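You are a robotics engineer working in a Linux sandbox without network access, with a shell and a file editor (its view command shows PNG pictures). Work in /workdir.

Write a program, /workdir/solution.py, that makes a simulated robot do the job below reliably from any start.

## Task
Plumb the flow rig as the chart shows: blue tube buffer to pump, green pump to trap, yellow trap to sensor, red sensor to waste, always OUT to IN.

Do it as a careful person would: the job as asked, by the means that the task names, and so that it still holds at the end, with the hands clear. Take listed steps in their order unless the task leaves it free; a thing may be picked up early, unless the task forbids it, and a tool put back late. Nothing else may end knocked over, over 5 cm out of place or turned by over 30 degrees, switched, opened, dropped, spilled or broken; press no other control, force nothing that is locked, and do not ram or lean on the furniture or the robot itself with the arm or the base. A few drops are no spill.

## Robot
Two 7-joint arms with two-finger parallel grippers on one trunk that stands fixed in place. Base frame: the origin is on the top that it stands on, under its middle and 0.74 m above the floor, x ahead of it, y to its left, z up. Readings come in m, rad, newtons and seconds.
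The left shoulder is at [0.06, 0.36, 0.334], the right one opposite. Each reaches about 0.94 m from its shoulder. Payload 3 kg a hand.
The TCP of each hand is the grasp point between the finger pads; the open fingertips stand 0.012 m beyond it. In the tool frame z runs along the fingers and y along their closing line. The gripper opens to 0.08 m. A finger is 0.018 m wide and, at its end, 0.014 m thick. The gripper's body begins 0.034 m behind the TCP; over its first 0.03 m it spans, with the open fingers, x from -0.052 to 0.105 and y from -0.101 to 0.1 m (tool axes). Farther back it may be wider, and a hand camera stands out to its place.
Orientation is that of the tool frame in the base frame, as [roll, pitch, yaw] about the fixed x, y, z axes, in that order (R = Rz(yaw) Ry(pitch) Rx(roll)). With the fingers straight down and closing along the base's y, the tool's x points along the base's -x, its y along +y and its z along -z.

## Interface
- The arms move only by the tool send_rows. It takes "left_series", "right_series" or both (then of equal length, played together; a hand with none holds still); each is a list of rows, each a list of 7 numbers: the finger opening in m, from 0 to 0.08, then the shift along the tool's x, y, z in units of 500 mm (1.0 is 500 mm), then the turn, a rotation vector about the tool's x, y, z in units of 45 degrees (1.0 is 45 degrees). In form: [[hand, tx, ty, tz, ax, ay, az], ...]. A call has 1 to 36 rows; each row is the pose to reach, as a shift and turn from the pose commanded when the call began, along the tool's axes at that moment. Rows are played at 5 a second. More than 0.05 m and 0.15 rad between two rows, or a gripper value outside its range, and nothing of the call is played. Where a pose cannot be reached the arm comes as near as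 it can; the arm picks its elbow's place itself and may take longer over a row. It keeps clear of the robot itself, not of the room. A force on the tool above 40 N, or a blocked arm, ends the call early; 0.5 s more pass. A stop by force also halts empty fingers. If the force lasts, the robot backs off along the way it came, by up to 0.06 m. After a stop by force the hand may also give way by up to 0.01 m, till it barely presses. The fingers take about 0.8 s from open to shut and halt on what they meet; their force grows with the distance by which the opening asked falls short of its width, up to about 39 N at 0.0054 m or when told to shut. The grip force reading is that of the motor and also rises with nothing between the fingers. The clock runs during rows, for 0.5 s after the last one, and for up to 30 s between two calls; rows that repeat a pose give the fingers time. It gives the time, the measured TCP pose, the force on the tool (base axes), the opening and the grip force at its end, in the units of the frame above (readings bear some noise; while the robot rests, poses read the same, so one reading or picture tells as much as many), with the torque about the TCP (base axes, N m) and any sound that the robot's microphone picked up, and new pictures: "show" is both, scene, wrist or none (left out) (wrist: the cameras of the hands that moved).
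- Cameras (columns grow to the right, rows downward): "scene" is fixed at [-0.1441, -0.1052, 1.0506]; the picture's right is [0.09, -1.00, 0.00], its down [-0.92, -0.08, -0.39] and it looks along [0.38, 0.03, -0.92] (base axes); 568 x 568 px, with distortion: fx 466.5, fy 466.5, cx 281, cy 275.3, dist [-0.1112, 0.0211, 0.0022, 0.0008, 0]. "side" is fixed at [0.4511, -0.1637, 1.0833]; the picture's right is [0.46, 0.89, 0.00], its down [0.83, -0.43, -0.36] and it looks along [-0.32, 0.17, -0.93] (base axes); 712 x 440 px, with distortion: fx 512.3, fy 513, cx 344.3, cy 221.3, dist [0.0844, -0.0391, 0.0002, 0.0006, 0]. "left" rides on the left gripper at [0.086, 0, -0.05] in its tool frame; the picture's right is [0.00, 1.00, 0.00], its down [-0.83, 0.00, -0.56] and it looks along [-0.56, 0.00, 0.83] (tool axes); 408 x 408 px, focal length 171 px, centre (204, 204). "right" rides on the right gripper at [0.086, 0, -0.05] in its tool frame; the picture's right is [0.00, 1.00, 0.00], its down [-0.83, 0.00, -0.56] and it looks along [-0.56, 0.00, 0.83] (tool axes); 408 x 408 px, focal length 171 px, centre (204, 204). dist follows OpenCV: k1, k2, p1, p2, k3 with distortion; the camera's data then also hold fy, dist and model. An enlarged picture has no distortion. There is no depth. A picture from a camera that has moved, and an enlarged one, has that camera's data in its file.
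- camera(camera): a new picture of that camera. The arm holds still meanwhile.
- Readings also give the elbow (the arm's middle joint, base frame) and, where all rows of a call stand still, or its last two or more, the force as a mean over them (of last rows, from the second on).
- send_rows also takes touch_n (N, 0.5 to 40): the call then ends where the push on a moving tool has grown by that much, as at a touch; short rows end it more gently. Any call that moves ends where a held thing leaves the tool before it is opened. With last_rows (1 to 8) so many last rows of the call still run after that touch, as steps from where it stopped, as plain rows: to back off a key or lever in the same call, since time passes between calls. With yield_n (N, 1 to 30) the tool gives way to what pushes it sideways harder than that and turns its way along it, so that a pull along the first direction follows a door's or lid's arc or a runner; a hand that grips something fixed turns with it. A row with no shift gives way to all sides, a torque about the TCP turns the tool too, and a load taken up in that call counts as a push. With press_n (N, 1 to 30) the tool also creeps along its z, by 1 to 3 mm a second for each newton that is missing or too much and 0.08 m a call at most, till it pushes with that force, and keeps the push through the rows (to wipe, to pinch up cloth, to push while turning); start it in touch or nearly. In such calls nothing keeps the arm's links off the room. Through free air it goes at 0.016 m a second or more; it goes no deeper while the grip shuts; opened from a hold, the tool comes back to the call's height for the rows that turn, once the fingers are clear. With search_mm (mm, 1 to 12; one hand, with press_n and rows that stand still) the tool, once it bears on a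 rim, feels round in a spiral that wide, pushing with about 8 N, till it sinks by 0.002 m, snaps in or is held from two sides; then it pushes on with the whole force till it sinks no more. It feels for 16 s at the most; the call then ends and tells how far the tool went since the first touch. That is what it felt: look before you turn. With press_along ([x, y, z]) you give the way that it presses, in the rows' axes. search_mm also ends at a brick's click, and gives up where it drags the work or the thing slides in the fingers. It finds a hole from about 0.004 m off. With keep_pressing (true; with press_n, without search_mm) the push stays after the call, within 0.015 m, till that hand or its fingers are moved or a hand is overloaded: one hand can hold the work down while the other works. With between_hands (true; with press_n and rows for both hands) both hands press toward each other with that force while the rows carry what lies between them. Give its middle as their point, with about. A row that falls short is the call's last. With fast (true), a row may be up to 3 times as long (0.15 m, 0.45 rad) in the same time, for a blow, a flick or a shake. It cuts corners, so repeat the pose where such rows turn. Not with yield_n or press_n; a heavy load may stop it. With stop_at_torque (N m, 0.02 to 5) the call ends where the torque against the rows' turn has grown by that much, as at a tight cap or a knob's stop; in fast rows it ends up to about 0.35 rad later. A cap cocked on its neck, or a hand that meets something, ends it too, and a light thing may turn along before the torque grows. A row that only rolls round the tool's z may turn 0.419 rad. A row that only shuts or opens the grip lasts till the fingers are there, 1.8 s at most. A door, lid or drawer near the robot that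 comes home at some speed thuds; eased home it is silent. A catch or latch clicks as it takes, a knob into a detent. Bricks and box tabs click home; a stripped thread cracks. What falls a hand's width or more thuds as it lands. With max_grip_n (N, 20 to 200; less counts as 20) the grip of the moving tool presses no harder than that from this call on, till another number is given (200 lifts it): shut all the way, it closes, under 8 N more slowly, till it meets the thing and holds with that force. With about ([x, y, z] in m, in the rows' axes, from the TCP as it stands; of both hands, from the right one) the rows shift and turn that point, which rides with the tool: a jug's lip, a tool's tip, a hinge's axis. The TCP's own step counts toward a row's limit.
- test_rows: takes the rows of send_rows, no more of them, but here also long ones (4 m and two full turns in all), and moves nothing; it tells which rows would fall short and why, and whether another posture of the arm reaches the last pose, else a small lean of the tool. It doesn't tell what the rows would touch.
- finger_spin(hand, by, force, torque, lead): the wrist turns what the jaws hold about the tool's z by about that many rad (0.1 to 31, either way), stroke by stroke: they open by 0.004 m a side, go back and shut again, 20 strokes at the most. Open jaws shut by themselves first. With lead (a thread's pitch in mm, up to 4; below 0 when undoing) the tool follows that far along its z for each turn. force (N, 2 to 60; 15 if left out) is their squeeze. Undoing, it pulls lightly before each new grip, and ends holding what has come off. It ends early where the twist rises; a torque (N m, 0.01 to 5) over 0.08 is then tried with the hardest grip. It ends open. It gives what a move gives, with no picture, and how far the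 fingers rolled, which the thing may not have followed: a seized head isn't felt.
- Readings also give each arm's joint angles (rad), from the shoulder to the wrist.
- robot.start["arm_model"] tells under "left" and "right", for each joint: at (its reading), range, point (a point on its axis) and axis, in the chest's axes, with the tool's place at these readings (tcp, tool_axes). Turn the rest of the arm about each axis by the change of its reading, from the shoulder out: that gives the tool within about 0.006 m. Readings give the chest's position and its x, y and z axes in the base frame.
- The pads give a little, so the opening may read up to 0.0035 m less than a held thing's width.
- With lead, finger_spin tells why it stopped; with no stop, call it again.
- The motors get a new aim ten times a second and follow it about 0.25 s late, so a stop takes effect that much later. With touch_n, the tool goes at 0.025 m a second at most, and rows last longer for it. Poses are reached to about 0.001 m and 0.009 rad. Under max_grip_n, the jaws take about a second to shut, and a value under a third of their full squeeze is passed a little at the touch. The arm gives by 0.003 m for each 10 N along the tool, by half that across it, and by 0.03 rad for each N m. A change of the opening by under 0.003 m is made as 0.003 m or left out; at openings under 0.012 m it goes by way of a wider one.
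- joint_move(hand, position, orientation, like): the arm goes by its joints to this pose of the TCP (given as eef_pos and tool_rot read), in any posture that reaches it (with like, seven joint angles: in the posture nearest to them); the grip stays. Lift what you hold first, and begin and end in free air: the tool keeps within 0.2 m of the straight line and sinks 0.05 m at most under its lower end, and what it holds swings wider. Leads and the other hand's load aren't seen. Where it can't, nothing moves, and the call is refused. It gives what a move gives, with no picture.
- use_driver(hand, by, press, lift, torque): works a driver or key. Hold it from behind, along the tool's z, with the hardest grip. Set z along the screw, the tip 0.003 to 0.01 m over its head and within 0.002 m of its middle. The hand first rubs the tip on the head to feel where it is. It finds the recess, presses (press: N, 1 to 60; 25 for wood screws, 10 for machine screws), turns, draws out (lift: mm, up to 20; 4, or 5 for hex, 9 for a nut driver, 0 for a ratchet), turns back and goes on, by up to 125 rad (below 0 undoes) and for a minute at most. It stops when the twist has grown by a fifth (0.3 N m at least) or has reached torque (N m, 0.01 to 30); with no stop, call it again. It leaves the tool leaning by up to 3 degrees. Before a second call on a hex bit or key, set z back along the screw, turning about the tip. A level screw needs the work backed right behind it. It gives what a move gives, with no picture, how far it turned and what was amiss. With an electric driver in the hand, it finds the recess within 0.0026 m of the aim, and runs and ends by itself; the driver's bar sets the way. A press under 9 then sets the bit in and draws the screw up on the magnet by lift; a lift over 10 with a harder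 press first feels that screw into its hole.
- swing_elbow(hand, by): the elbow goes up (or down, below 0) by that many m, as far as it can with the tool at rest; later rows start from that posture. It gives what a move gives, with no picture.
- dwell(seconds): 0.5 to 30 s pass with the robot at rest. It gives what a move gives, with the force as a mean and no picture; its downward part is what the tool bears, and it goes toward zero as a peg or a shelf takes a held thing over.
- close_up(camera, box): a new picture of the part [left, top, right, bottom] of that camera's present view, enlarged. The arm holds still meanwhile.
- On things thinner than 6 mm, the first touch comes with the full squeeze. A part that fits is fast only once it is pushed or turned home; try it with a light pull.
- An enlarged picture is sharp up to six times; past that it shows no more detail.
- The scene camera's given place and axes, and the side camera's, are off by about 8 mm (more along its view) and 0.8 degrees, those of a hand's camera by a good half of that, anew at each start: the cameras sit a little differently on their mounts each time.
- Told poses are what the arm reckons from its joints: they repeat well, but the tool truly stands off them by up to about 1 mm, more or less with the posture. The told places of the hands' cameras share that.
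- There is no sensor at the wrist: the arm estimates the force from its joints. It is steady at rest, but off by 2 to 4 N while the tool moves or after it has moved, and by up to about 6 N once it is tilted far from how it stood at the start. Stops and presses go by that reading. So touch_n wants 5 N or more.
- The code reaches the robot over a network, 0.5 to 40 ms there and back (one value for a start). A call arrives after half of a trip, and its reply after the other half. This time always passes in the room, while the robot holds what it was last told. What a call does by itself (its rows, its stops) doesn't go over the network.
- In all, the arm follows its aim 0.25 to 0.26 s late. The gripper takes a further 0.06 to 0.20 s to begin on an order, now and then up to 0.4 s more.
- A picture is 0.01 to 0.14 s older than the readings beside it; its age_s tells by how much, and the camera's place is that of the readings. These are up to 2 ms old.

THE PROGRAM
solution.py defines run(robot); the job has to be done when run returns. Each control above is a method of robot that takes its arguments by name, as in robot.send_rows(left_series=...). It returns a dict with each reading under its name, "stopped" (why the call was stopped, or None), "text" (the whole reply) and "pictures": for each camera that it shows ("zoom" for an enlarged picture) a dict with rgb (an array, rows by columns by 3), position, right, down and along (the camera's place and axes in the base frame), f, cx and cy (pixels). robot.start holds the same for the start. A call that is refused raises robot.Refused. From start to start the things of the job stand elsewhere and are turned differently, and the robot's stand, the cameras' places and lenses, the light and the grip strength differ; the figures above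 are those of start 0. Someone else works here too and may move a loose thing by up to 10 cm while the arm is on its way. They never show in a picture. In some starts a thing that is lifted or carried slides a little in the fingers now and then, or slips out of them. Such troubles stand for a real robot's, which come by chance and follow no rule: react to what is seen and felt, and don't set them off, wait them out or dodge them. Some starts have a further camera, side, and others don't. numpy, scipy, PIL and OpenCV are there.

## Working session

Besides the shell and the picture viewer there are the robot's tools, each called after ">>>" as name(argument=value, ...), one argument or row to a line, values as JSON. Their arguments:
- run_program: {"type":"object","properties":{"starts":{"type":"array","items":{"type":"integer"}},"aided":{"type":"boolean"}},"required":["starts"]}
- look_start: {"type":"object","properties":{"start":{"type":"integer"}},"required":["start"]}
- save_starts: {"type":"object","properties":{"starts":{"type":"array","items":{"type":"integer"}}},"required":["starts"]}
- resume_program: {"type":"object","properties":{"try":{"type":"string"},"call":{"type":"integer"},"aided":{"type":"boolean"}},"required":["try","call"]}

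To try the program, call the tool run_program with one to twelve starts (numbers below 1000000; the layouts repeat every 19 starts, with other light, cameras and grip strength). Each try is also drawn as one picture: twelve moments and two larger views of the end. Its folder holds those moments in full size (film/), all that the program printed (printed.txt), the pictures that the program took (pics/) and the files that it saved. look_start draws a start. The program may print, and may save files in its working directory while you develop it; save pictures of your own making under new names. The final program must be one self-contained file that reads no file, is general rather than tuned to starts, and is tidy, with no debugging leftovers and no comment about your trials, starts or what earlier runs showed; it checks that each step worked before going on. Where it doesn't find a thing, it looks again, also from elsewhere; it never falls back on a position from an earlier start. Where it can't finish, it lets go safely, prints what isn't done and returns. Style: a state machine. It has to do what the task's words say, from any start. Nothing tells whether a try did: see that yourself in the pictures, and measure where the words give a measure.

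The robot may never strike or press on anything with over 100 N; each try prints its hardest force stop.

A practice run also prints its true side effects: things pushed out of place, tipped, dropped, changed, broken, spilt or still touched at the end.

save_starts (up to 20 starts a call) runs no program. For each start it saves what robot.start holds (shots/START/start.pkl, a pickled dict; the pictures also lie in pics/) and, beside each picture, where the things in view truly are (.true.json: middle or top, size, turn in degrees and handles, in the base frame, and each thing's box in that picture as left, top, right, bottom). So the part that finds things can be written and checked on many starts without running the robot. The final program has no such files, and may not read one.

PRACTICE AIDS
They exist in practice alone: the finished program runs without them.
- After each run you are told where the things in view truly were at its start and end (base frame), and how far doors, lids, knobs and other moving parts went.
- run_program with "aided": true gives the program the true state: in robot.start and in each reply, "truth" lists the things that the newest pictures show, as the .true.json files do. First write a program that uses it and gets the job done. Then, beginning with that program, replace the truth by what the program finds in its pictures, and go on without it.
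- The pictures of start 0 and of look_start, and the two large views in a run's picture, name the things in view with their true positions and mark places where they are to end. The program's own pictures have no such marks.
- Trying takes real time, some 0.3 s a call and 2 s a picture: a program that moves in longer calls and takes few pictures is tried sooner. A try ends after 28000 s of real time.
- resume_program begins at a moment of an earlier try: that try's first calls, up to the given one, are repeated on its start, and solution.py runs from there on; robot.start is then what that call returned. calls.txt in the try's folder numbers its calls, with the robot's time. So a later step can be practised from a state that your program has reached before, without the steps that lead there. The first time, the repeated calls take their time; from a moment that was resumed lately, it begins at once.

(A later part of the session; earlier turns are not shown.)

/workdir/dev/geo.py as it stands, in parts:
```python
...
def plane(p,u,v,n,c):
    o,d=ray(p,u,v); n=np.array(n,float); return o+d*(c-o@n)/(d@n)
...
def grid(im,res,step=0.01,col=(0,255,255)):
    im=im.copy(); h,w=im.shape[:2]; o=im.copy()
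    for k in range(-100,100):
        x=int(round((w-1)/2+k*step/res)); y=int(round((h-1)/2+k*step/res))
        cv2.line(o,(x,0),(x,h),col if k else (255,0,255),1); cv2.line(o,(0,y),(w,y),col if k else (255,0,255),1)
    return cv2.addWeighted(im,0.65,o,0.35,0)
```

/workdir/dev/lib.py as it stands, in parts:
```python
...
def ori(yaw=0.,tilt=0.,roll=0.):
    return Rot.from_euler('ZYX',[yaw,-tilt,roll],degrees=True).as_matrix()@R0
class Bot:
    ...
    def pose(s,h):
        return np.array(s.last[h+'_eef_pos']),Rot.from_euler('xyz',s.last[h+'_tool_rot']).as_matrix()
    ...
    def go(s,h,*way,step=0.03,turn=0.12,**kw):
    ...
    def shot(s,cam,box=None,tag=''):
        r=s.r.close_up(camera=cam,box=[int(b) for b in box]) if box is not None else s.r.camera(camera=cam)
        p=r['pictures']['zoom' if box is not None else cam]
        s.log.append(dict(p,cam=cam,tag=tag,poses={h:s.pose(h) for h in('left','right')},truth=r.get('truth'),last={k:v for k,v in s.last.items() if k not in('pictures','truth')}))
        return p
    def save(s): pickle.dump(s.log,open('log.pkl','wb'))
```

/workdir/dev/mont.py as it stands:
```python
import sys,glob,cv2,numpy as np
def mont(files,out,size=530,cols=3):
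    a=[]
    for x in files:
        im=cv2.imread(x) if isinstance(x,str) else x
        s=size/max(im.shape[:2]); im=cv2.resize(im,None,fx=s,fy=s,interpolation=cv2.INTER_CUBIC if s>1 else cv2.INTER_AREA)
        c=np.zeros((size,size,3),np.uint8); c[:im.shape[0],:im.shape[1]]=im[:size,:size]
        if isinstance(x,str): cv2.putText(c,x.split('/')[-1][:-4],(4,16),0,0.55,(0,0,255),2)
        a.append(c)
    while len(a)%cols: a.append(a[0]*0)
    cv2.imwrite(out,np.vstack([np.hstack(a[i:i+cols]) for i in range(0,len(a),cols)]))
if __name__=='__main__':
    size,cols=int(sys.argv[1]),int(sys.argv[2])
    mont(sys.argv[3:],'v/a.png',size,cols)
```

View /workdir/v/a.png

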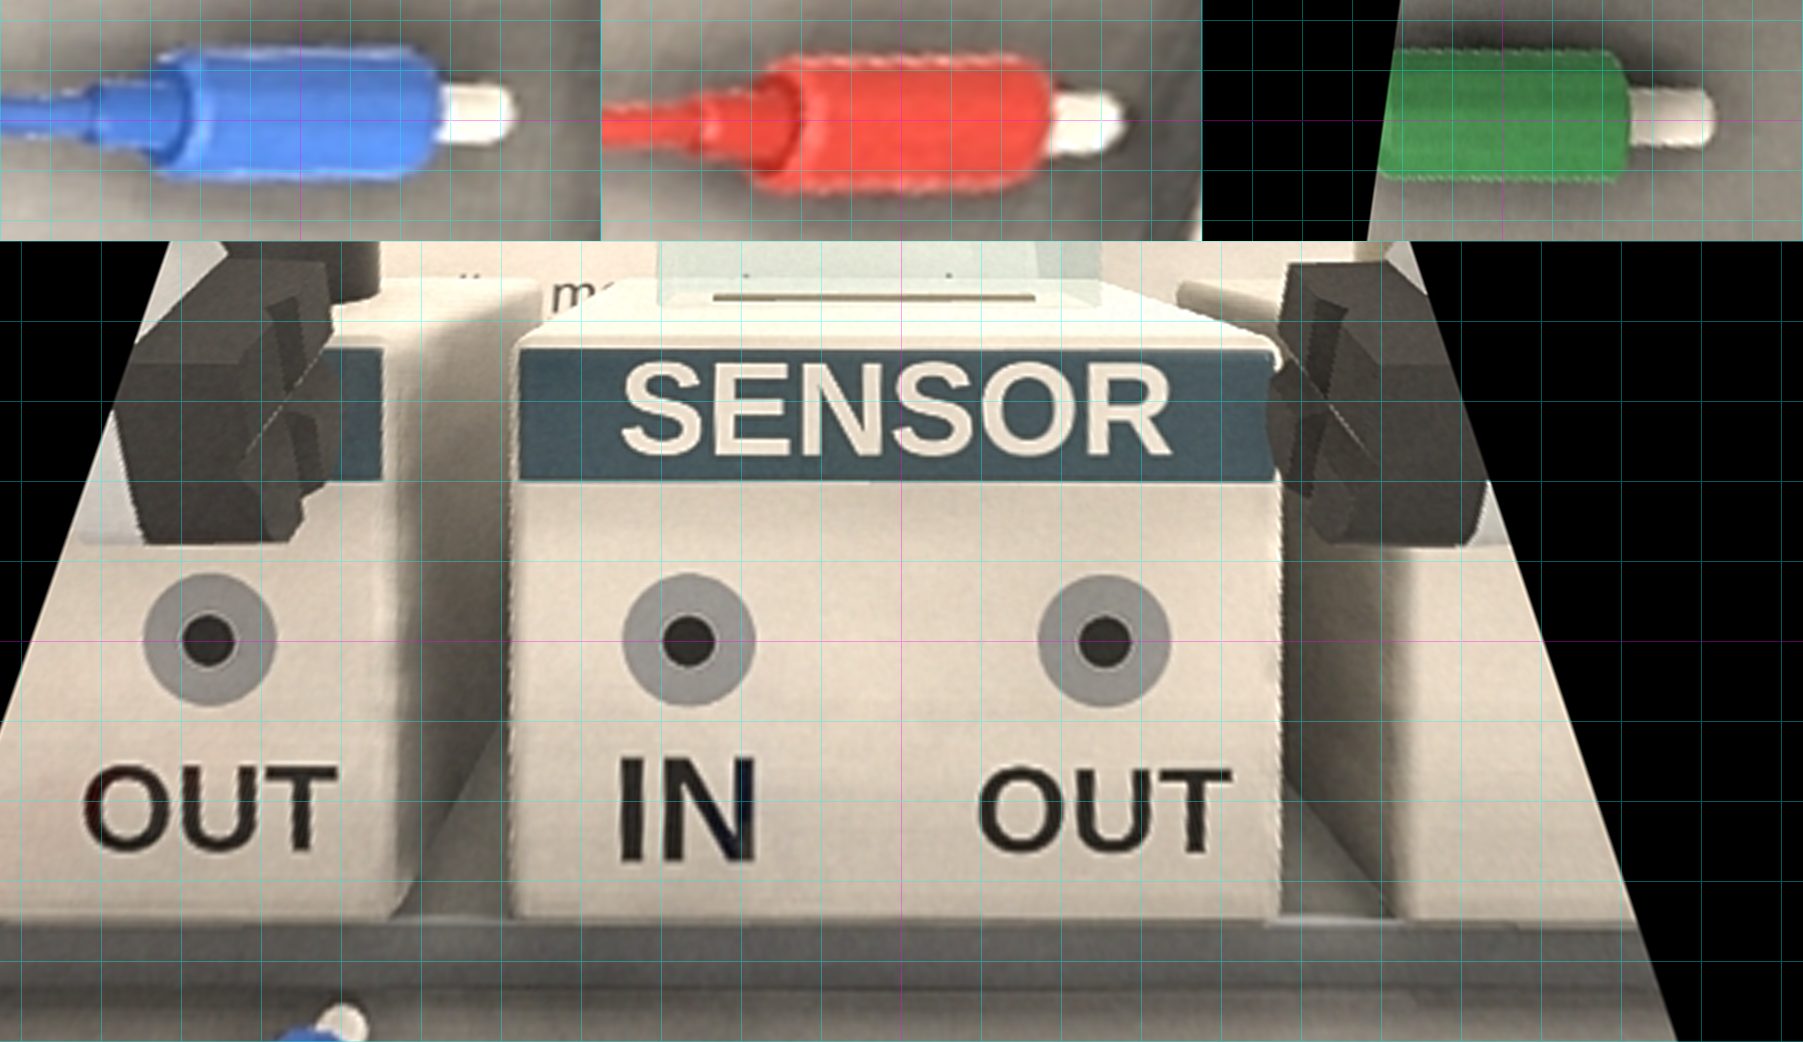

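```bash
cd /workdir && cat > dev/e5.py <<'EOF'
def conns(r,col): return [t for t in r['truth'] if t['name']==col+' connector']
def tell(b,col=None):
    r=b.r.camera(camera='scene')
    for t in r['truth']:
        if 'connector' in t['name'] and (col is None or t['name'].startswith(col)): print('  T',t['name'],t['centre'],t['yaw'],t['tilt'],t['foot_top_z'])
    return r
def run(robot):
    b=Bot(robot); h='right'
    b.go('left',([0.40,0.50,0.4],ori()))
    b.go(h,([0.30,-0.10,0.35],ori()),([0.24,0.0,0.2],ori(0,10)))
    t=conns(robot.start,'blue')[0]; yaw=t['yaw']+90; d=np.array([np.cos(np.radians(yaw)),np.sin(np.radians(yaw)),0])
    p=np.array(t['centre'])-0.005*d; p[2]=0.0155; R=ori(yaw,25); up=np.array([0,0,1.])
    b.go(h,(p+0.04*up,R,0.03))
    b.shot(h); 
    b.go(h,(p,R),step=0.01)
    b.go(h,(p,R))
    b.shot(h,[154,214,254,314])
    b.go(h,(p,R,0.0))
    b.shot(h,[164,224,244,304])
    port=np.array([0.28,0.224,0.046]); R=ori(0,25); ex=np.array([1.,0,0])
    home=port+np.array([-0.016,0,0.009])
    b.go(h,(p+0.04*up-0.01*ex,R),step=0.015); tell(b,'blue')
    b.go(h,(home-0.025*ex,R),step=0.02); tell(b)
    b.go(h,(home-0.016*ex-0.012*up,R),step=0.005); b.shot(h); b.shot(h,[164,224,244,304])
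    b.go(h,(home-0.014*ex,R),step=0.005)
    b.go(h,(home-0.014*ex,R),step=0.005); tell(b,'blue'); b.shot(h,[164,224,244,304])
    for x in np.arange(-0.012,0.0061,0.002):
        r=b.go(h,(home+x*ex,R),(home+x*ex,R),(home+x*ex,R))
        if abs(r[h+'_contact_force'][0])>28: break
    tell(b,'blue'); b.shot(h,[164,224,244,304])
    p,R=b.pose(h)
    b.go(h,(p-0.002*ex,R))
    b.go(h,(p-0.002*ex,R,0.03))
    b.go(h,(p+0.04*up-0.02*ex,R),step=0.015); b.shot(h); b.shot(h,[154,154,254,254])
    b.go(h,([0.23,0.1,0.2],ori())); b.shot(h); tell(b)
    b.save()
EOF
cat dev/lib.py dev/e5.py > solution.py
```

```text
(no output)
```

>>> run_program(
  starts=[0],
  aided=true,
)

```text
start 0: the program ran to its end; ended at 36 s after 39 calls; force stops 0; side effects: none; picture: runs/007_start0/film.png
truly, at the start (base frame, m): yellow tube middle [0.148, 0.188, 0.003]; yellow connector middle [0.249, 0.223, 0.007], turned -84.0 degrees; yellow connector middle [0.254, 0.173, 0.007], turned -84.0 degrees; red tube middle [0.149, 0.017, 0.003]; red connector middle [0.247, 0.064, 0.007], turned -75.0 degrees; red connector middle [0.253, 0.018, 0.007], turned -75.0 degrees; blue tube middle [0.14, -0.062, 0.003]; blue connector middle [0.248, -0.047, 0.007], turned -92.0 degrees; blue connector middle [0.239, -0.093, 0.007], turned -94.0 degrees; green tube middle [0.035, -0.101, 0.004]; green connector middle [0.134, -0.059, 0.007], turned -80.0 degrees; green connector middle [0.141, -0.112, 0.007], turned -82.0 degrees; plumbing chart middle [0.519, 0.045, 0.133], turned -86.0 degrees
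truly, at the end (base frame, m): yellow tube middle [0.148, 0.188, 0.003]; yellow connector middle [0.249, 0.223, 0.007], turned -84.0 degrees; yellow connector middle [0.254, 0.173, 0.007], turned -84.0 degrees; red tube middle [0.149, 0.017, 0.003]; red connector middle [0.247, 0.064, 0.007], turned -75.0 degrees; red connector middle [0.253, 0.018, 0.007], turned -75.0 degrees; blue tube middle [0.171, 0.103, 0.017]; blue connector middle [0.269, 0.224, 0.047], turned -90.0 degrees; blue connector middle [0.207, -0.062, 0.007], turned -149.0 degrees; green tube middle [0.057, -0.031, 0.004]; green connector middle [0.158, 0.052, 0.01], turned -62.0 degrees; green connector middle [0.148, -0.114, 0.007], turned -111.0 degrees; plumbing chart middle [0.519, 0.045, 0.133], turned -86.0 degrees
a turn about the tool's z of: [0.698, -5.411]"]
go right t 26.4 p [0.2581 0.2238 0.0541] err [-1.9 -0.2 -0.9] [-0.03  0.31 -0.33] F [-10.4, -3.1, -2.3] w 0.0116 39.2 stop None
    ["right joints allow a turn about the tool's z of: [0.698, -5.411]"]
go right t 27.6 p [0.2594 0.2236 0.0542] err [-2.6 -0.4 -0.8] [0.08 0.19 0.3 ] F [-13.3, -6.5, -4.7] w 0.0116 38.7 stop None
    ["right joints allow a turn about the tool's z of: [0.698, -5.411]"]
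go right t 28.7 p [0.2607 0.2238 0.0544] err [-3.3 -0.2 -0.6] [-0.19  0.02  0.23] F [-21.8, -7.0, -5.9] w 0.0116 38.6 stop None
    ["right joints allow a turn about the tool's z of: [0.698, -5.411]"]
go right t 29.9 p [0.2649 0.2238 0.0562] err [-1.1 -0.2  1.2] [-0.19  0.13  0.  ] F [-22.7, -9.1, -2.6] w 0.0116 38.8 stop None
    ["right joints allow a turn about the tool's z of: [0.698, -5.411]", 'heard: snap']
go right t 31.0 p [0.2649 0.2238 0.0562] err [-3.1 -0.2  1.2] [-0.29  0.19 -0.04] F [-29.2, -12.9, 0.6] w 0.0116 39.3 stop None
    ["right joints allow a turn about the tool's z of: [0.698, -5.411]"]
  T blue connector [0.269, 0.224, 0.047] -90.0 92 [0.039, 0.054]
  T blue connector [0.207, -0.062, 0.007] -149.0 88 [-0.002, 0.016]
go right t 31.9 p [0.2649 0.2238 0.0562] err [2. 0. 0.] [ 0.1  -0.17 -0.02] F [-25.5, -12.0, 2.2] w 0.0116 38.9 stop None
    ["right joints allow a turn about the tool's z of: [0.698, -5.411]"]
go right t 33.1 p [0.2669 0.228  0.0578] err [4.  4.2 1.6] [ 0.74 -0.4   0.05] F [-16.0, 4.5, 0.8] w 0.0295 0.0 stop None
    ["right joints allow a turn about the tool's z of: [0.698, -5.411]"]
go right t 34.3 p [0.2522 0.2214 0.0956] err [ 7.3 -2.4 -0.6] [ 0.32 -0.57 -0.03] F [2.2, 2.0, -0.4] w 0.0296 0.1 stop None
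    ["right joints allow a turn about the tool's z of: [0.698, -5.411]"]
go right t 36.1 p [0.2296 0.1    0.1999] err [-0.4  0.  -0.1] [-0.21 -0.11 -0.21] F [1.3, 1.5, -1.1] w 0.0296 0.1 stop None
    ["right joints allow a turn about the tool's z of: [0.873, -4.712]"]
  T yellow connector [0.249, 0.223, 0.007] -84.0 90 [0.0, 0.013]
  T yellow connector [0.254, 0.173, 0.007] -84.0 90 [0.0, 0.013]
  T red connector [0.247, 0.064, 0.007] -75.0 90 [0.0, 0.013]
  T red connector [0.253, 0.018, 0.007] -75.0 90 [0.0, 0.013]
  T blue connector [0.269, 0.224, 0.047] -90.0 91 [0.039, 0.054]
  T blue connector [0.207, -0.062, 0.007] -149.0 88 [-0.002, 0.016]
  T green connector [0.158, 0.052, 0.01] -62.0 88 [0.003, 0.018]
  T green connector [0.148, -0.114, 0.007] -111.0 90 [0.0, 0.013]
```

```bash
cd /workdir; sed -i 's/if not l.startswith((.left_.,.right_.,.chest.,.time_s.))\]/if not l.startswith(("left_","right_","chest","time_s")) and "joints allow" not in l]/' dev/lib.py; grep -v "joints allow.*\]\"\]" runs/007_start0/printed.txt | head -42; python3 dev/mont.py 400 5 $(ls runs/007_start0/pics/*.png | grep -v /000)
```

```text
go left t 3.1 p [0.3995 0.5004 0.3996] err [-0.5  0.4 -0.4] [-0.09 -0.    0.02] F [-2.4, 1.6, 1.1] w 0.08 0.1 stop None
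go right t 7.4 p [ 0.2398 -0.0003  0.2001] err [-0.2 -0.3  0.1] [ 0.09  0.09 -0.19] F [1.2, 0.3, -1.0] w 0.08 0.2 stop None
go right t 9.2 p [ 0.2431 -0.0472  0.0556] err [ 0.1 -0.4  0.1] [ 0.08 -0.1   0.11] F [-0.6, 1.9, 1.7] w 0.0295 0.0 stop None
go right t 10.8 p [ 0.2431 -0.0468  0.0155] err [0.1 0.  0. ] [ 0.08 -0.1   0.23] F [1.2, 0.8, 0.9] w 0.0295 0.0 stop None
go right t 11.5 p [ 0.2432 -0.0468  0.0156] err [0.2 0.  0.1] [-0.45 -0.08 -0.31] F [1.0, 0.4, 0.6] w 0.0295 0.0 stop None
go right t 12.8 p [ 0.243  -0.0468  0.0157] err [-0.   0.   0.2] [0.08 0.02 0.23] F [2.3, 1.8, -0.6] w 0.0116 39.4 stop None
go right t 14.0 p [ 0.233  -0.0475  0.0549] err [-0.  -0.7 -0.6] [ 0.19  0.13 -0.41] F [0.4, 2.1, -0.4] w 0.0129 0.1 stop None
  T blue connector [0.238, -0.047, 0.046] -90.0 96 [0.036, 0.055]
  T blue connector [0.24, -0.093, 0.007] -94.0 90 [0.0, 0.014]
go right t 17.4 p [0.2385 0.2244 0.0543] err [-0.5  0.4 -0.7] [-0.08  0.02  0.05] F [-0.1, 0.8, -2.1] w 0.0116 39.6 stop None
  T yellow connector [0.249, 0.223, 0.007] -84.0 90 [0.0, 0.013]
  T yellow connector [0.254, 0.173, 0.007] -84.0 90 [0.0, 0.013]
  T red connector [0.247, 0.064, 0.007] -75.0 90 [0.0, 0.013]
  T red connector [0.253, 0.018, 0.007] -75.0 90 [0.0, 0.013]
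  T blue connector [0.243, 0.225, 0.045] -89.0 96 [0.036, 0.055]
  T blue connector [0.21, -0.066, 0.007] -148.0 89 [-0.001, 0.015]
  T green connector [0.158, 0.051, 0.01] -63.0 88 [0.003, 0.018]
  T green connector [0.148, -0.114, 0.007] -110.0 90 [0.0, 0.013]
go right t 18.6 p [0.2481 0.224  0.0436] err [0.1 0.  0.6] [-0.08  0.02  0.05] F [0.8, -0.3, -0.3] w 0.0116 39.0 stop None
go right t 19.8 p [0.2498 0.2246 0.0548] err [-0.2  0.6 -0.2] [-0.08  0.13  0.05] F [1.5, 2.8, -0.8] w 0.0116 38.8 stop None
go right t 20.6 p [0.2501 0.2234 0.0546] err [ 0.1 -0.6 -0.4] [-0.08 -0.04  0.05] F [0.5, 2.9, 0.4] w 0.0116 39.1 stop None
  T blue connector [0.254, 0.224, 0.046] -89.0 96 [0.036, 0.055]
  T blue connector [0.207, -0.062, 0.007] -150.0 88 [-0.002, 0.015]
go right t 21.8 p [0.2517 0.2247 0.0546] err [-0.3  0.7 -0.4] [-0.08 -0.04  0.05] F [0.8, 1.3, 0.1] w 0.0116 39.3 stop None
go right t 23.0 p [0.2539 0.2239 0.0557] err [-0.1 -0.1  0.7] [0.34 0.13 0.07] F [0.2, 0.6, -0.6] w 0.0116 39.0 stop None
go right t 24.1 p [0.2554 0.2236 0.0542] err [-0.6 -0.4 -0.8] [-0.19  0.13  0.12] F [-2.4, 0.7, -2.0] w 0.0116 39.3 stop None
go right t 25.3 p [0.257  0.2237 0.0543] err [-1.  -0.3 -0.7] [-0.29 -0.1  -0.23] F [-4.5, 1.8, -4.7] w 0.0116 39.8 stop None
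go right t 26.4 p [0.2581 0.2238 0.0541] err [-1.9 -0.2 -0.9] [-0.03  0.31 -0.33] F [-10.4, -3.1, -2.3] w 0.0116 39.2 stop None
go right t 27.6 p [0.2594 0.2236 0.0542] err [-2.6 -0.4 -0.8] [0.08 0.19 0.3 ] F [-13.3, -6.5, -4.7] w 0.0116 38.7 stop None
go right t 28.7 p [0.2607 0.2238 0.0544] err [-3.3 -0.2 -0.6] [-0.19  0.02  0.23] F [-21.8, -7.0, -5.9] w 0.0116 38.6 stop None
go right t 29.9 p [0.2649 0.2238 0.0562] err [-1.1 -0.2  1.2] [-0.19  0.13  0.  ] F [-22.7, -9.1, -2.6] w 0.0116 38.8 stop None
    ["right joints allow a turn about the tool's z of: [0.698, -5.411]", 'heard: snap']
go right t 31.0 p [0.2649 0.2238 0.0562] err [-3.1 -0.2  1.2] [-0.29  0.19 -0.04] F [-29.2, -12.9, 0.6] w 0.0116 39.3 stop None
  T blue connector [0.269, 0.224, 0.047] -90.0 92 [0.039, 0.054]
  T blue connector [0.207, -0.062, 0.007] -149.0 88 [-0.002, 0.016]
go right t 31.9 p [0.2649 0.2238 0.0562] err [2. 0. 0.] [ 0.1  -0.17 -0.02] F [-25.5, -12.0, 2.2] w 0.0116 38.9 stop None
go right t 33.1 p [0.2669 0.228  0.0578] err [4.  4.2 1.6] [ 0.74 -0.4   0.05] F [-16.0, 4.5, 0.8] w 0.0295 0.0 stop None
go right t 34.3 p [0.2522 0.2214 0.0956] err [ 7.3 -2.4 -0.6] [ 0.32 -0.57 -0.03] F [2.2, 2.0, -0.4] w 0.0296 0.1 stop None
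go right t 36.1 p [0.2296 0.1    0.1999] err [-0.4  0.  -0.1] [-0.21 -0.11 -0.21] F [1.3, 1.5, -1.1] w 0.0296 0.1 stop None
  T yellow connector [0.249, 0.223, 0.007] -84.0 90 [0.0, 0.013]
  T yellow connector [0.254, 0.173, 0.007] -84.0 90 [0.0, 0.013]
  T red connector [0.247, 0.064, 0.007] -75.0 90 [0.0, 0.013]
```

View /workdir/v/a.png

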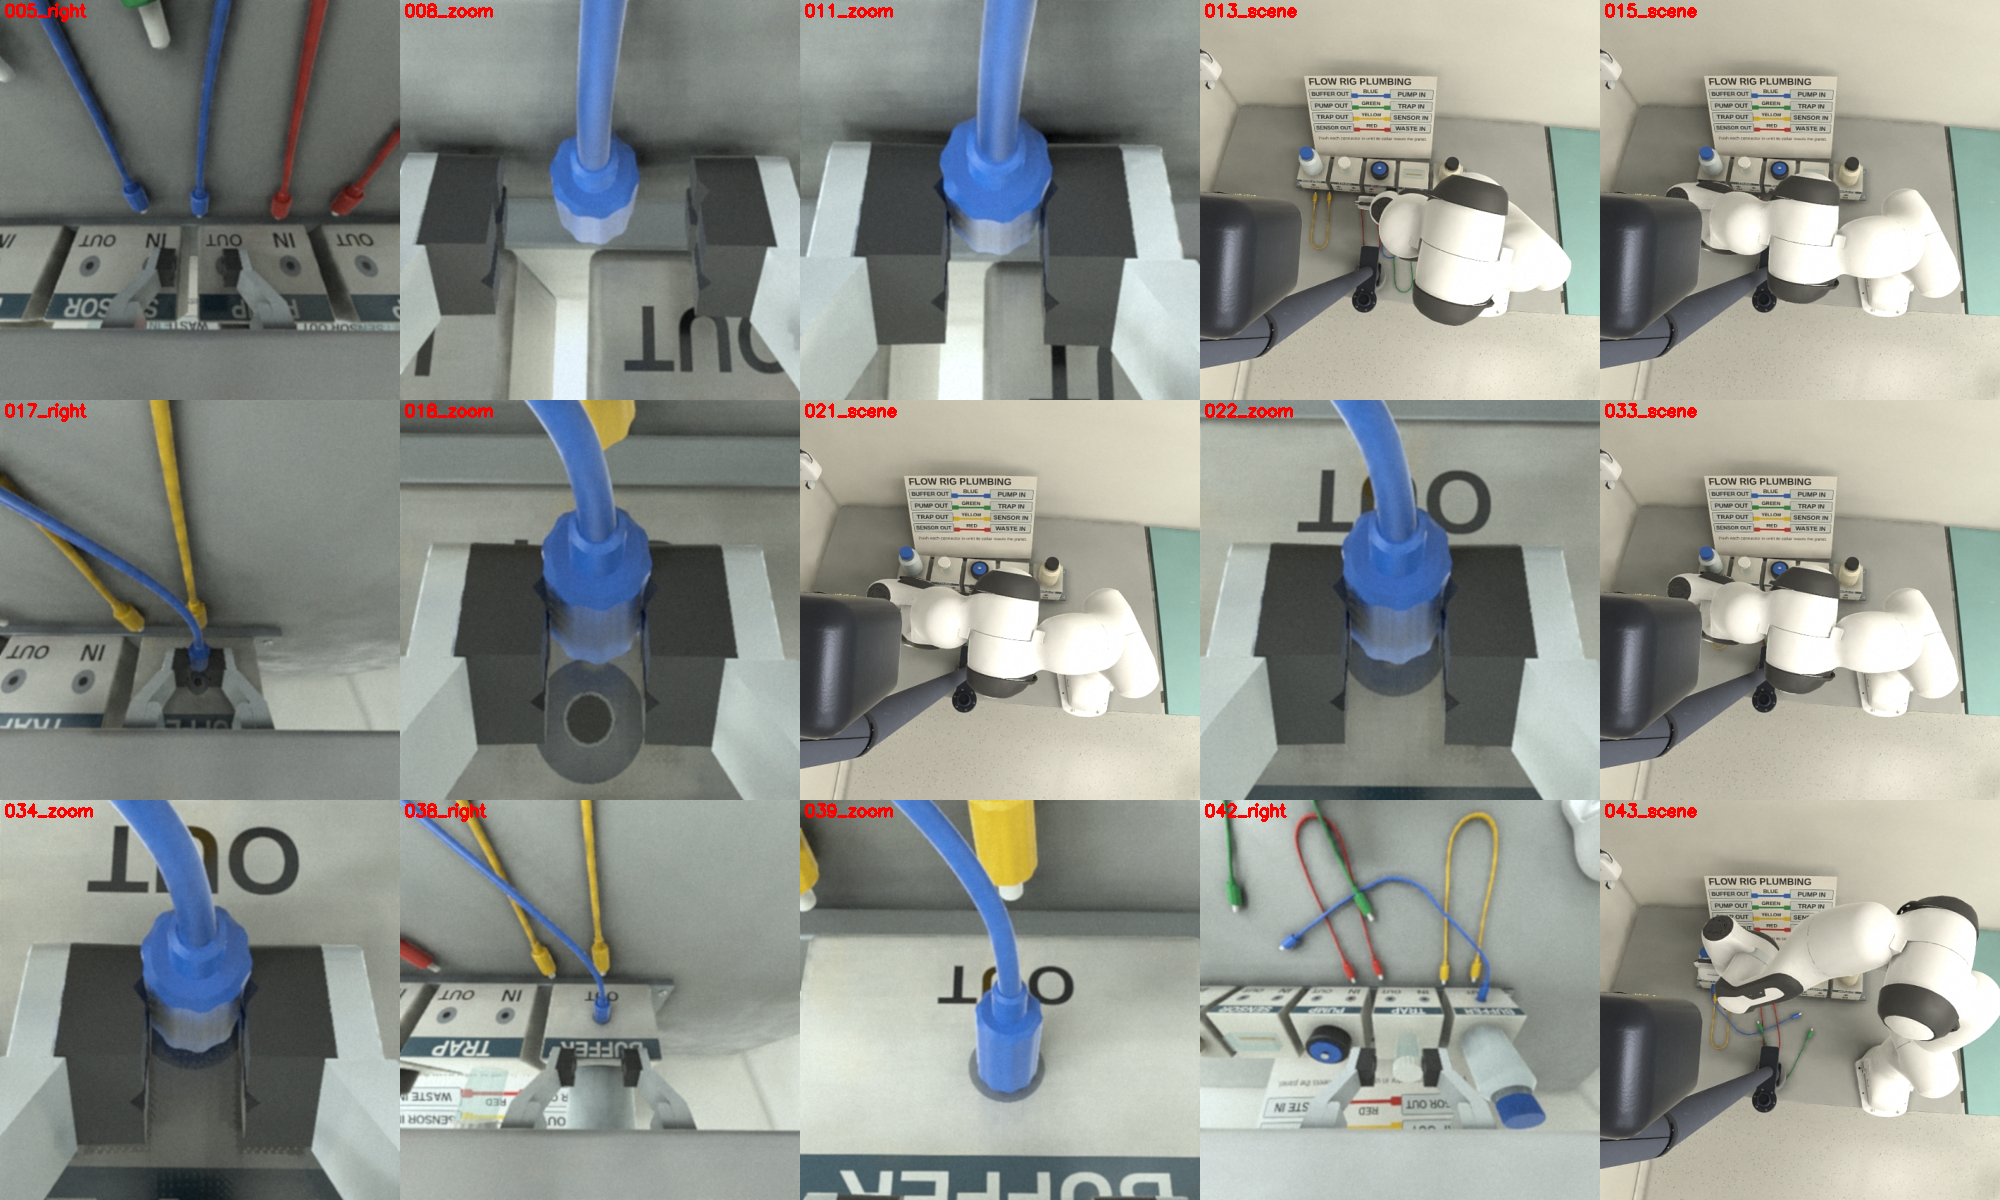

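```bash
cd /workdir && cat > dev/chk.py <<'EOF'
import sys,json; sys.path.insert(0,'dev')
from geo import *
def projD(p,X):
    d=X-p['position']; z=d@p['along']; x=(d@p['right'])/z; y=(d@p['down'])/z
    k1,k2,p1,p2,k3=p['dist']; r2=x*x+y*y; f=1+k1*r2+k2*r2*r2
    return np.stack([p['cx']+p['f']*(x*f+2*p1*x*y+p2*(r2+2*x*x)),p['cy']+p['fy']*(y*f+p1*(r2+2*y*y)+2*p2*x*y)],-1)
ims=[]
for i in range(19):
    s=pickle.load(open(f'shots/{i}/start.pkl','rb')); p=s['pictures']['scene']
    T=[t for t in json.load(open(f'shots/{i}/pics/000_scene.true.json'))['things'] if 'conn' in t['name']]
    off=np.mean([np.array([(t['box'][0]+t['box'][2])/2,(t['box'][1]+t['box'][3])/2])-projD(p,np.array(t['centre'])) for t in T],0)
    p=dict(p); p['cx']+=off[0]; p['cy']+=off[1]
    hsv=cv2.cvtColor(p['rgb'],cv2.COLOR_RGB2HSV); m=((hsv[...,0]>100)&(hsv[...,0]<120)&(hsv[...,1]>120)&(hsv[...,2]>70)).astype(np.uint8)
    m=cv2.morphologyEx(m,cv2.MORPH_OPEN,np.ones((5,5),np.uint8))
    n,lab,st,ce=cv2.connectedComponentsWithStats(m)
    out=[]
    for X in (np.array([0.325,0,0.11]),np.array([0.325,0.224,0.175])):
        k=1+np.argmin(np.linalg.norm(ce[1:]-projD(p,X),axis=1)); out.append(plane(p,*ce[k],[0,0,1],X[2])[:2])
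    print(i,off,out)
    y,x=np.meshgrid(np.linspace(0.8,-0.8,400),np.linspace(0.8,-0.2,250))
    mm=projD(p,np.stack([x,y,0*x],-1)).astype(np.float32)
    ims.append(grid(cv2.remap(p['rgb'],mm[...,0],mm[...,1],cv2.INTER_LINEAR),0.004,0.1))
ims.append(ims[0]*0)
cv2.imwrite('v/a.png',np.vstack([np.hstack(ims[k:k+5]) for k in range(0,20,5)])[...,::-1])
EOF
python3 dev/chk.py
```

```text
0 [ 1.81   -0.6452] [array([0.3229, 0.0003]), array([0.33 , 0.226])]
1 [-4.8011 -3.5874] [array([0.3221, 0.0064]), array([0.3324, 0.2286])]
2 [ -5.7586 -12.3663] [array([ 0.331 , -0.0008]), array([0.3366, 0.228 ])]
3 [ 4.9601 -0.3661] [array([0.3277, 0.0504]), array([0.3312, 0.2785])]
4 [-9.0613 -4.7509] [array([0.3271, 0.002 ]), array([0.3286, 0.2246])]
5 [ 6.2494 -1.6484] [array([ 0.3308, -0.    ]), array([0.3335, 0.2254])]
6 [-1.5023  2.0286] [array([0.3259, 0.0018]), array([0.3263, 0.2244])]
7 [-7.4699 -2.803 ] [array([0.3298, 0.0007]), array([0.3328, 0.2264])]
8 [-0.167  -6.0452] [array([ 0.3185, -0.0019]), array([0.3266, 0.2241])]
9 [-1.7699 -6.184 ] [array([0.3275, 0.0041]), array([0.3335, 0.2359])]
10 [0.9329 4.0687] [array([ 0.328 , -0.0109]), array([0.3297, 0.2267])]
11 [ 2.2816 -1.0372] [array([0.3307, 0.0013]), array([0.332 , 0.2299])]
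12 [ 3.5106 -4.0995] [array([ 0.3284, -0.    ]), array([0.3321, 0.2224])]
13 [ 1.4498 -2.0443] [array([0.3293, 0.0008]), array([0.3343, 0.2283])]
14 [4.7038 0.872 ] [array([0.329 , 0.0004]), array([0.3328, 0.2252])]
15 [-2.1656  5.4168] [array([0.3262, 0.01  ]), array([0.335 , 0.2277])]
16 [-2.9732  0.6394] [array([0.3249, 0.0002]), array([0.3333, 0.2301])]
17 [-0.63   -0.1868] [array([0.3276, 0.0002]), array([0.3321, 0.2241])]
18 [-10.776    4.3553] [array([ 0.3217, -0.0042]), array([0.3325, 0.2238])]
```

View /workdir/v/a.png

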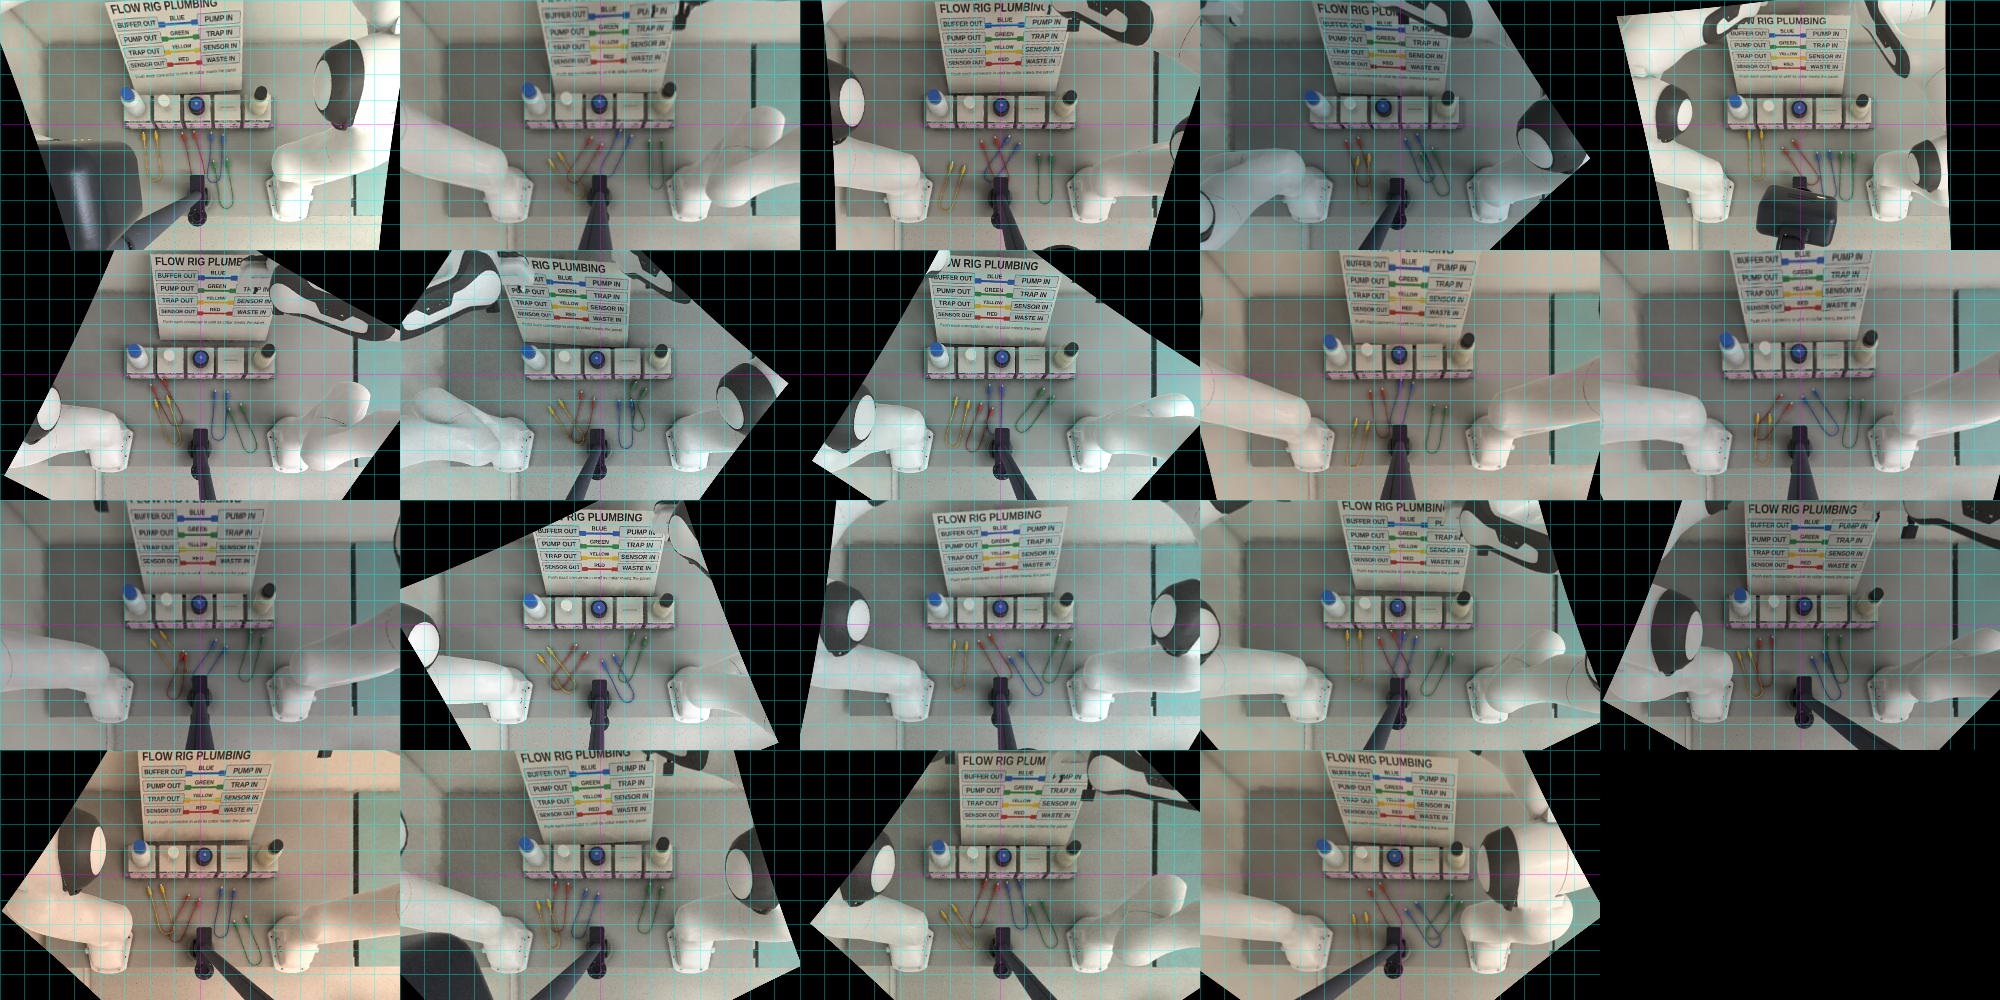

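>>> save_starts(
  starts=[19,22,41,60,101,202,303,404,505,606,707,808,909,1010,1111,1212,1313,1414,1515,1616],
)

```text
shots/19: start.pkl, pics/000_scene.true.json, pics/000_right.true.json, pics/000_left.true.json, pics/000_side.true.json
shots/22: start.pkl, pics/000_scene.true.json, pics/000_right.true.json, pics/000_left.true.json, pics/000_side.true.json
shots/41: start.pkl, pics/000_scene.true.json, pics/000_right.true.json, pics/000_left.true.json, pics/000_side.true.json
shots/60: start.pkl, pics/000_scene.true.json, pics/000_right.true.json, pics/000_left.true.json, pics/000_side.true.json
shots/101: start.pkl, pics/000_scene.true.json, pics/000_right.true.json, pics/000_left.true.json, pics/000_side.true.json
shots/202: start.pkl, pics/000_scene.true.json, pics/000_right.true.json, pics/000_left.true.json, pics/000_side.true.json
shots/303: start.pkl, pics/000_scene.true.json, pics/000_right.true.json, pics/000_left.true.json, pics/000_side.true.json
shots/404: start.pkl, pics/000_scene.true.json, pics/000_right.true.json, pics/000_left.true.json, pics/000_side.true.json
shots/505: start.pkl, pics/000_scene.true.json, pics/000_right.true.json, pics/000_left.true.json, pics/000_side.true.json
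shots/606: start.pkl, pics/000_scene.true.json, pics/000_right.true.json, pics/000_left.true.json, pics/000_side.true.json
shots/707: start.pkl, pics/000_scene.true.json, pics/000_right.true.json, pics/000_left.true.json, pics/000_side.true.json
shots/808: start.pkl, pics/000_scene.true.json, pics/000_right.true.json, pics/000_left.true.json, pics/000_side.true.json
shots/909: start.pkl, pics/000_scene.true.json, pics/000_right.true.json, pics/000_left.true.json, pics/000_side.true.json
shots/1010: start.pkl, pics/000_scene.true.json, pics/000_right.true.json, pics/000_left.true.json, pics/000_side.true.json
shots/1111: start.pkl, pics/000_scene.true.json, pics/000_right.true.json, pics/000_left.true.json, pics/000_side.true.json
shots/1212: start.pkl, pics/000_scene.true.json, pics/000_right.true.json, pics/000_left.true.json, pics/000_side.true.json
shots/1313: start.pkl, pics/000_scene.true.json, pics/000_right.true.json, pics/000_left.true.json, pics/000_side.true.json
shots/1414: start.pkl, pics/000_scene.true.json, pics/000_right.true.json, pics/000_left.true.json, pics/000_side.true.json
shots/1515: start.pkl, pics/000_scene.true.json, pics/000_right.true.json, pics/000_left.true.json, pics/000_side.true.json
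shots/1616: start.pkl, pics/000_scene.true.json, pics/000_right.true.json, pics/000_left.true.json, pics/000_side.true.json
```

```bash
cd /workdir && sed -i 's/for i in range(19):/for i in map(int,sys.argv[1:]):/; s/print(i,off,out)/print(i,i%19,list(s["pictures"]),out,T[0]["centre"],s["left_eef_pos"],s["right_eef_pos"],s["left_tool_rot"],s["pictures"]["left"]["f"],s["pictures"]["left"]["rgb"].shape)/' dev/chk.py && python3 dev/chk.py 19 22 41 60 101 202 303 404 505 606 707 808 909 1010 1111 1212 1313 1414 1515 1616; python3 -c "
import pickle,glob,numpy as np
for f in sorted(glob.glob('shots/*/start.pkl'),key=lambda x:int(x.split('/')[1]))[:19]:
    s=pickle.load(open(f,'rb')); print(f.split('/')[1],[(s['pictures'][h]['f'],s['pictures'][h]['rgb'].shape[:2],'dist' in s['pictures'][h]) for h in('left','right')], s['left_joint angles'], s['left_width'])
"
```

```text
19 0 ['scene', 'right', 'left', 'side'] [array([0.3293, 0.013 ]), array([0.3341, 0.2278])] [0.249, 0.223, 0.007] [0.5197, 0.2075, 0.3007] [0.4724, -0.2148, 0.3725] [-3.141, -0.002, 3.14] 171.2 (408, 408, 3)
22 3 ['scene', 'right', 'left', 'side'] [array([0.3291, 0.0514]), array([0.3326, 0.2804])] [0.151, 0.167, 0.007] [0.4762, 0.4747, 0.3412] [0.4847, -0.0232, 0.3402] [3.14, 0.0, -3.141] 171.2 (408, 408, 3)
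41 3 ['scene', 'right', 'left', 'side'] [array([0.3332, 0.0524]), array([0.3353, 0.2832])] [0.151, 0.167, 0.007] [0.4564, 0.3432, 0.3505] [0.4848, -0.0198, 0.2975] [-3.142, 0.002, -3.14] 171.2 (408, 408, 3)
60 3 ['scene', 'right', 'left', 'side'] [array([0.3236, 0.0527]), array([0.3242, 0.2731])] [0.151, 0.167, 0.007] [0.5299, 0.4544, 0.3186] [0.5232, -0.0348, 0.365] [-3.14, 0.0, -3.141] 171.2 (408, 408, 3)
101 6 ['scene', 'right', 'left', 'side'] [array([0.3267, 0.0007]), array([0.33 , 0.224])] [0.157, 0.195, 0.007] [0.5843, 0.285, 0.3556] [0.4919, -0.2671, 0.301] [3.142, 0.0, -3.141] 171.2 (408, 408, 3)
202 12 ['scene', 'right', 'left', 'side'] [array([ 0.3234, -0.0009]), array([0.3321, 0.2226])] [0.215, 0.185, 0.007] [0.5701, 0.3094, 0.3827] [0.5571, -0.2737, 0.4023] [-3.141, 0.0, -3.141] 171.2 (408, 408, 3)
303 18 ['scene', 'right', 'left', 'side'] [array([ 0.3279, -0.0018]), array([0.3325, 0.2225])] [0.117, 0.181, 0.007] [0.5467, 0.218, 0.4062] [0.55, -0.2444, 0.3494] [-3.141, 0.0, 3.142] 171.2 (408, 408, 3)
404 5 ['scene', 'right', 'left', 'side'] [array([ 0.3284, -0.001 ]), array([0.3343, 0.2248])] [0.179, 0.173, 0.007] [0.5295, 0.2524, 0.3801] [0.4986, -0.2607, 0.2969] [3.141, 0.0, 3.141] 171.2 (408, 408, 3)
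505 11 ['scene', 'right', 'left', 'side'] [array([ 0.3212, -0.0067]), array([0.3347, 0.2236])] [0.165, 0.233, 0.007] [0.5013, 0.231, 0.3766] [0.5119, -0.1931, 0.3649] [3.141, 0.0, -3.14] 171.2 (408, 408, 3)
606 17 ['scene', 'right', 'left', 'side'] [array([0.3256, 0.001 ]), array([0.3324, 0.2207])] [0.135, 0.224, 0.007] [0.548, 0.2675, 0.3711] [0.5813, -0.2643, 0.3691] [-3.141, -0.002, -3.14] 171.2 (408, 408, 3)
707 4 ['scene', 'right', 'left', 'side'] [array([0.3283, 0.0024]), array([0.331 , 0.2309])] [0.259, 0.204, 0.007] [0.5886, 0.3031, 0.341] [0.4629, -0.1447, 0.335] [3.141, 0.0, 3.14] 171.2 (408, 408, 3)
808 10 ['scene', 'right', 'left', 'side'] [array([ 0.3287, -0.0007]), array([0.3328, 0.2234])] [0.225, 0.185, 0.007] [0.5344, 0.2364, 0.3205] [0.4615, -0.1501, 0.3601] [-3.141, 0.0, 3.141] 171.2 (408, 408, 3)
909 16 ['scene', 'right', 'left', 'side'] [array([0.3244, 0.0014]), array([0.3327, 0.2275])] [0.174, 0.243, 0.007] [0.575, 0.2557, 0.3557] [0.4385, -0.2076, 0.3479] [3.142, -0.002, 3.141] 171.2 (408, 408, 3)
1010 3 ['scene', 'right', 'left', 'side'] [array([0.3256, 0.0526]), array([0.3325, 0.2783])] [0.151, 0.167, 0.007] [0.4631, 0.4945, 0.3904] [0.5652, -0.0065, 0.351] [-3.141, 0.0, 3.141] 171.2 (408, 408, 3)
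1111 9 ['scene', 'right', 'left', 'side'] [array([ 0.3284, -0.0002]), array([0.3311, 0.2245])] [0.126, 0.165, 0.007] [0.5864, 0.2338, 0.3691] [0.5309, -0.2101, 0.3644] [3.141, 0.002, -3.142] 171.2 (408, 408, 3)
1212 15 ['scene', 'right', 'left', 'side'] [array([0.3218, 0.0017]), array([0.3296, 0.223 ])] [0.229, 0.199, 0.007] [0.5207, 0.2049, 0.3018] [0.5747, -0.2129, 0.3721] [-3.141, 0.0, -3.141] 171.2 (408, 408, 3)
1313 2 ['scene', 'right', 'left', 'side'] [array([ 0.3291, -0.0008]), array([0.3351, 0.2271])] [0.131, 0.192, 0.007] [0.5439, 0.287, 0.3565] [0.4403, -0.2032, 0.3508] [-3.141, 0.0, -3.142] 171.2 (408, 408, 3)
1414 8 ['scene', 'right', 'left', 'side'] [array([ 0.3297, -0.0003]), array([0.3354, 0.2284])] [0.104, 0.18, 0.007] [0.4834, 0.1929, 0.3313] [0.461, -0.15, 0.3811] [3.136, 0.002, 3.138] 171.2 (408, 408, 3)
1515 14 ['scene', 'right', 'left', 'side'] [array([0.3726, 0.2475]), array([0.3336, 0.2278])] [0.175, 0.243, 0.007] [0.5799, 0.2047, 0.3301] [0.5687, -0.245, 0.368] [-3.141, 0.0, 3.141] 171.2 (408, 408, 3)
1616 1 ['scene', 'right', 'left', 'side'] [array([ 0.3262, -0.0021]), array([0.3308, 0.2142])] [0.142, 0.193, 0.007] [0.5695, 0.1916, 0.3968] [0.5486, -0.2359, 0.3119] [3.141, -0.002, 3.141] 171.2 (408, 408, 3)
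0 [(171.2, (408, 408), False), (171.2, (408, 408), False)] [0.307, -0.159, 0.086, 2.135, 0.016, 1.166, 0.387] 0.08
1 [(171.2, (408, 408), False), (171.2, (408, 408), False)] [0.176, 0.012, 0.103, 1.995, -0.002, 1.134, 0.281] 0.0799
2 [(171.2, (408, 408), False), (171.2, (408, 408), False)] [0.086, -0.066, 0.115, 2.059, 0.009, 1.147, 0.195] 0.08
3 [(171.2, (408, 408), False), (171.2, (408, 408), False)] [-0.093, -0.641, -0.045, 2.489, -0.028, 1.293, -0.12] 0.0799
4 [(171.2, (408, 408), False), (171.2, (408, 408), False)] [0.239, 0.017, 0.077, 2.142, -0.002, 0.984, 0.316] 0.0801
5 [(171.2, (408, 408), False), (171.2, (408, 408), False)] [0.112, -0.215, 0.07, 2.131, 0.016, 1.223, 0.175] 0.08
6 [(171.2, (408, 408), False), (171.2, (408, 408), False)] [0.757, -0.433, -0.44, 2.517, -0.209, 1.031, 0.464] 0.08
7 [(171.2, (408, 408), False), (171.2, (408, 408), False)] [0.094, -0.279, 0.122, 2.431, 0.042, 0.99, 0.195] 0.08
8 [(171.2, (408, 408), False), (171.2, (408, 408), False)] [0.166, -0.065, 0.096, 2.105, 0.007, 1.101, 0.257] 0.0799
9 [(171.2, (408, 408), False), (171.2, (408, 408), False)] [0.101, -0.271, 0.115, 2.192, 0.031, 1.218, 0.201] 0.08
10 [(171.2, (408, 408), False), (171.2, (408, 408), False)] [0.155, -0.253, 0.141, 2.377, 0.038, 1.018, 0.269] 0.08
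11 [(171.2, (408, 408), False), (171.2, (408, 408), False)] [0.14, -0.103, 0.089, 2.274, 0.012, 0.969, 0.222] 0.08
12 [(171.2, (408, 408), False), (171.2, (408, 408), False)] [0.166, -0.068, 0.093, 1.97, 0.007, 1.239, 0.255] 0.08
13 [(171.2, (408, 408), False), (171.2, (408, 408), False)] [0.115, -0.168, 0.108, 2.166, 0.019, 1.14, 0.215] 0.0799
14 [(171.2, (408, 408), False), (171.2, (408, 408), False)] [0.106, -0.271, 0.129, 2.288, 0.04, 1.122, 0.215] 0.0801
15 [(171.2, (408, 408), False), (171.2, (408, 408), False)] [0.084, -0.052, 0.101, 2.15, 0.005, 1.044, 0.182] 0.08
16 [(171.2, (408, 408), False), (171.2, (408, 408), False)] [0.202, -0.009, 0.106, 2.093, 0.002, 1.059, 0.311] 0.08
17 [(171.2, (408, 408), False), (171.2, (408, 408), False)] [0.246, -0.077, 0.126, 2.18, 0.01, 1.038, 0.367] 0.08
18 [(171.2, (408, 408), False), (171.2, (408, 408), False)] [0.187, -0.094, 0.086, 2.133, 0.009, 1.103, 0.269] 0.08
```

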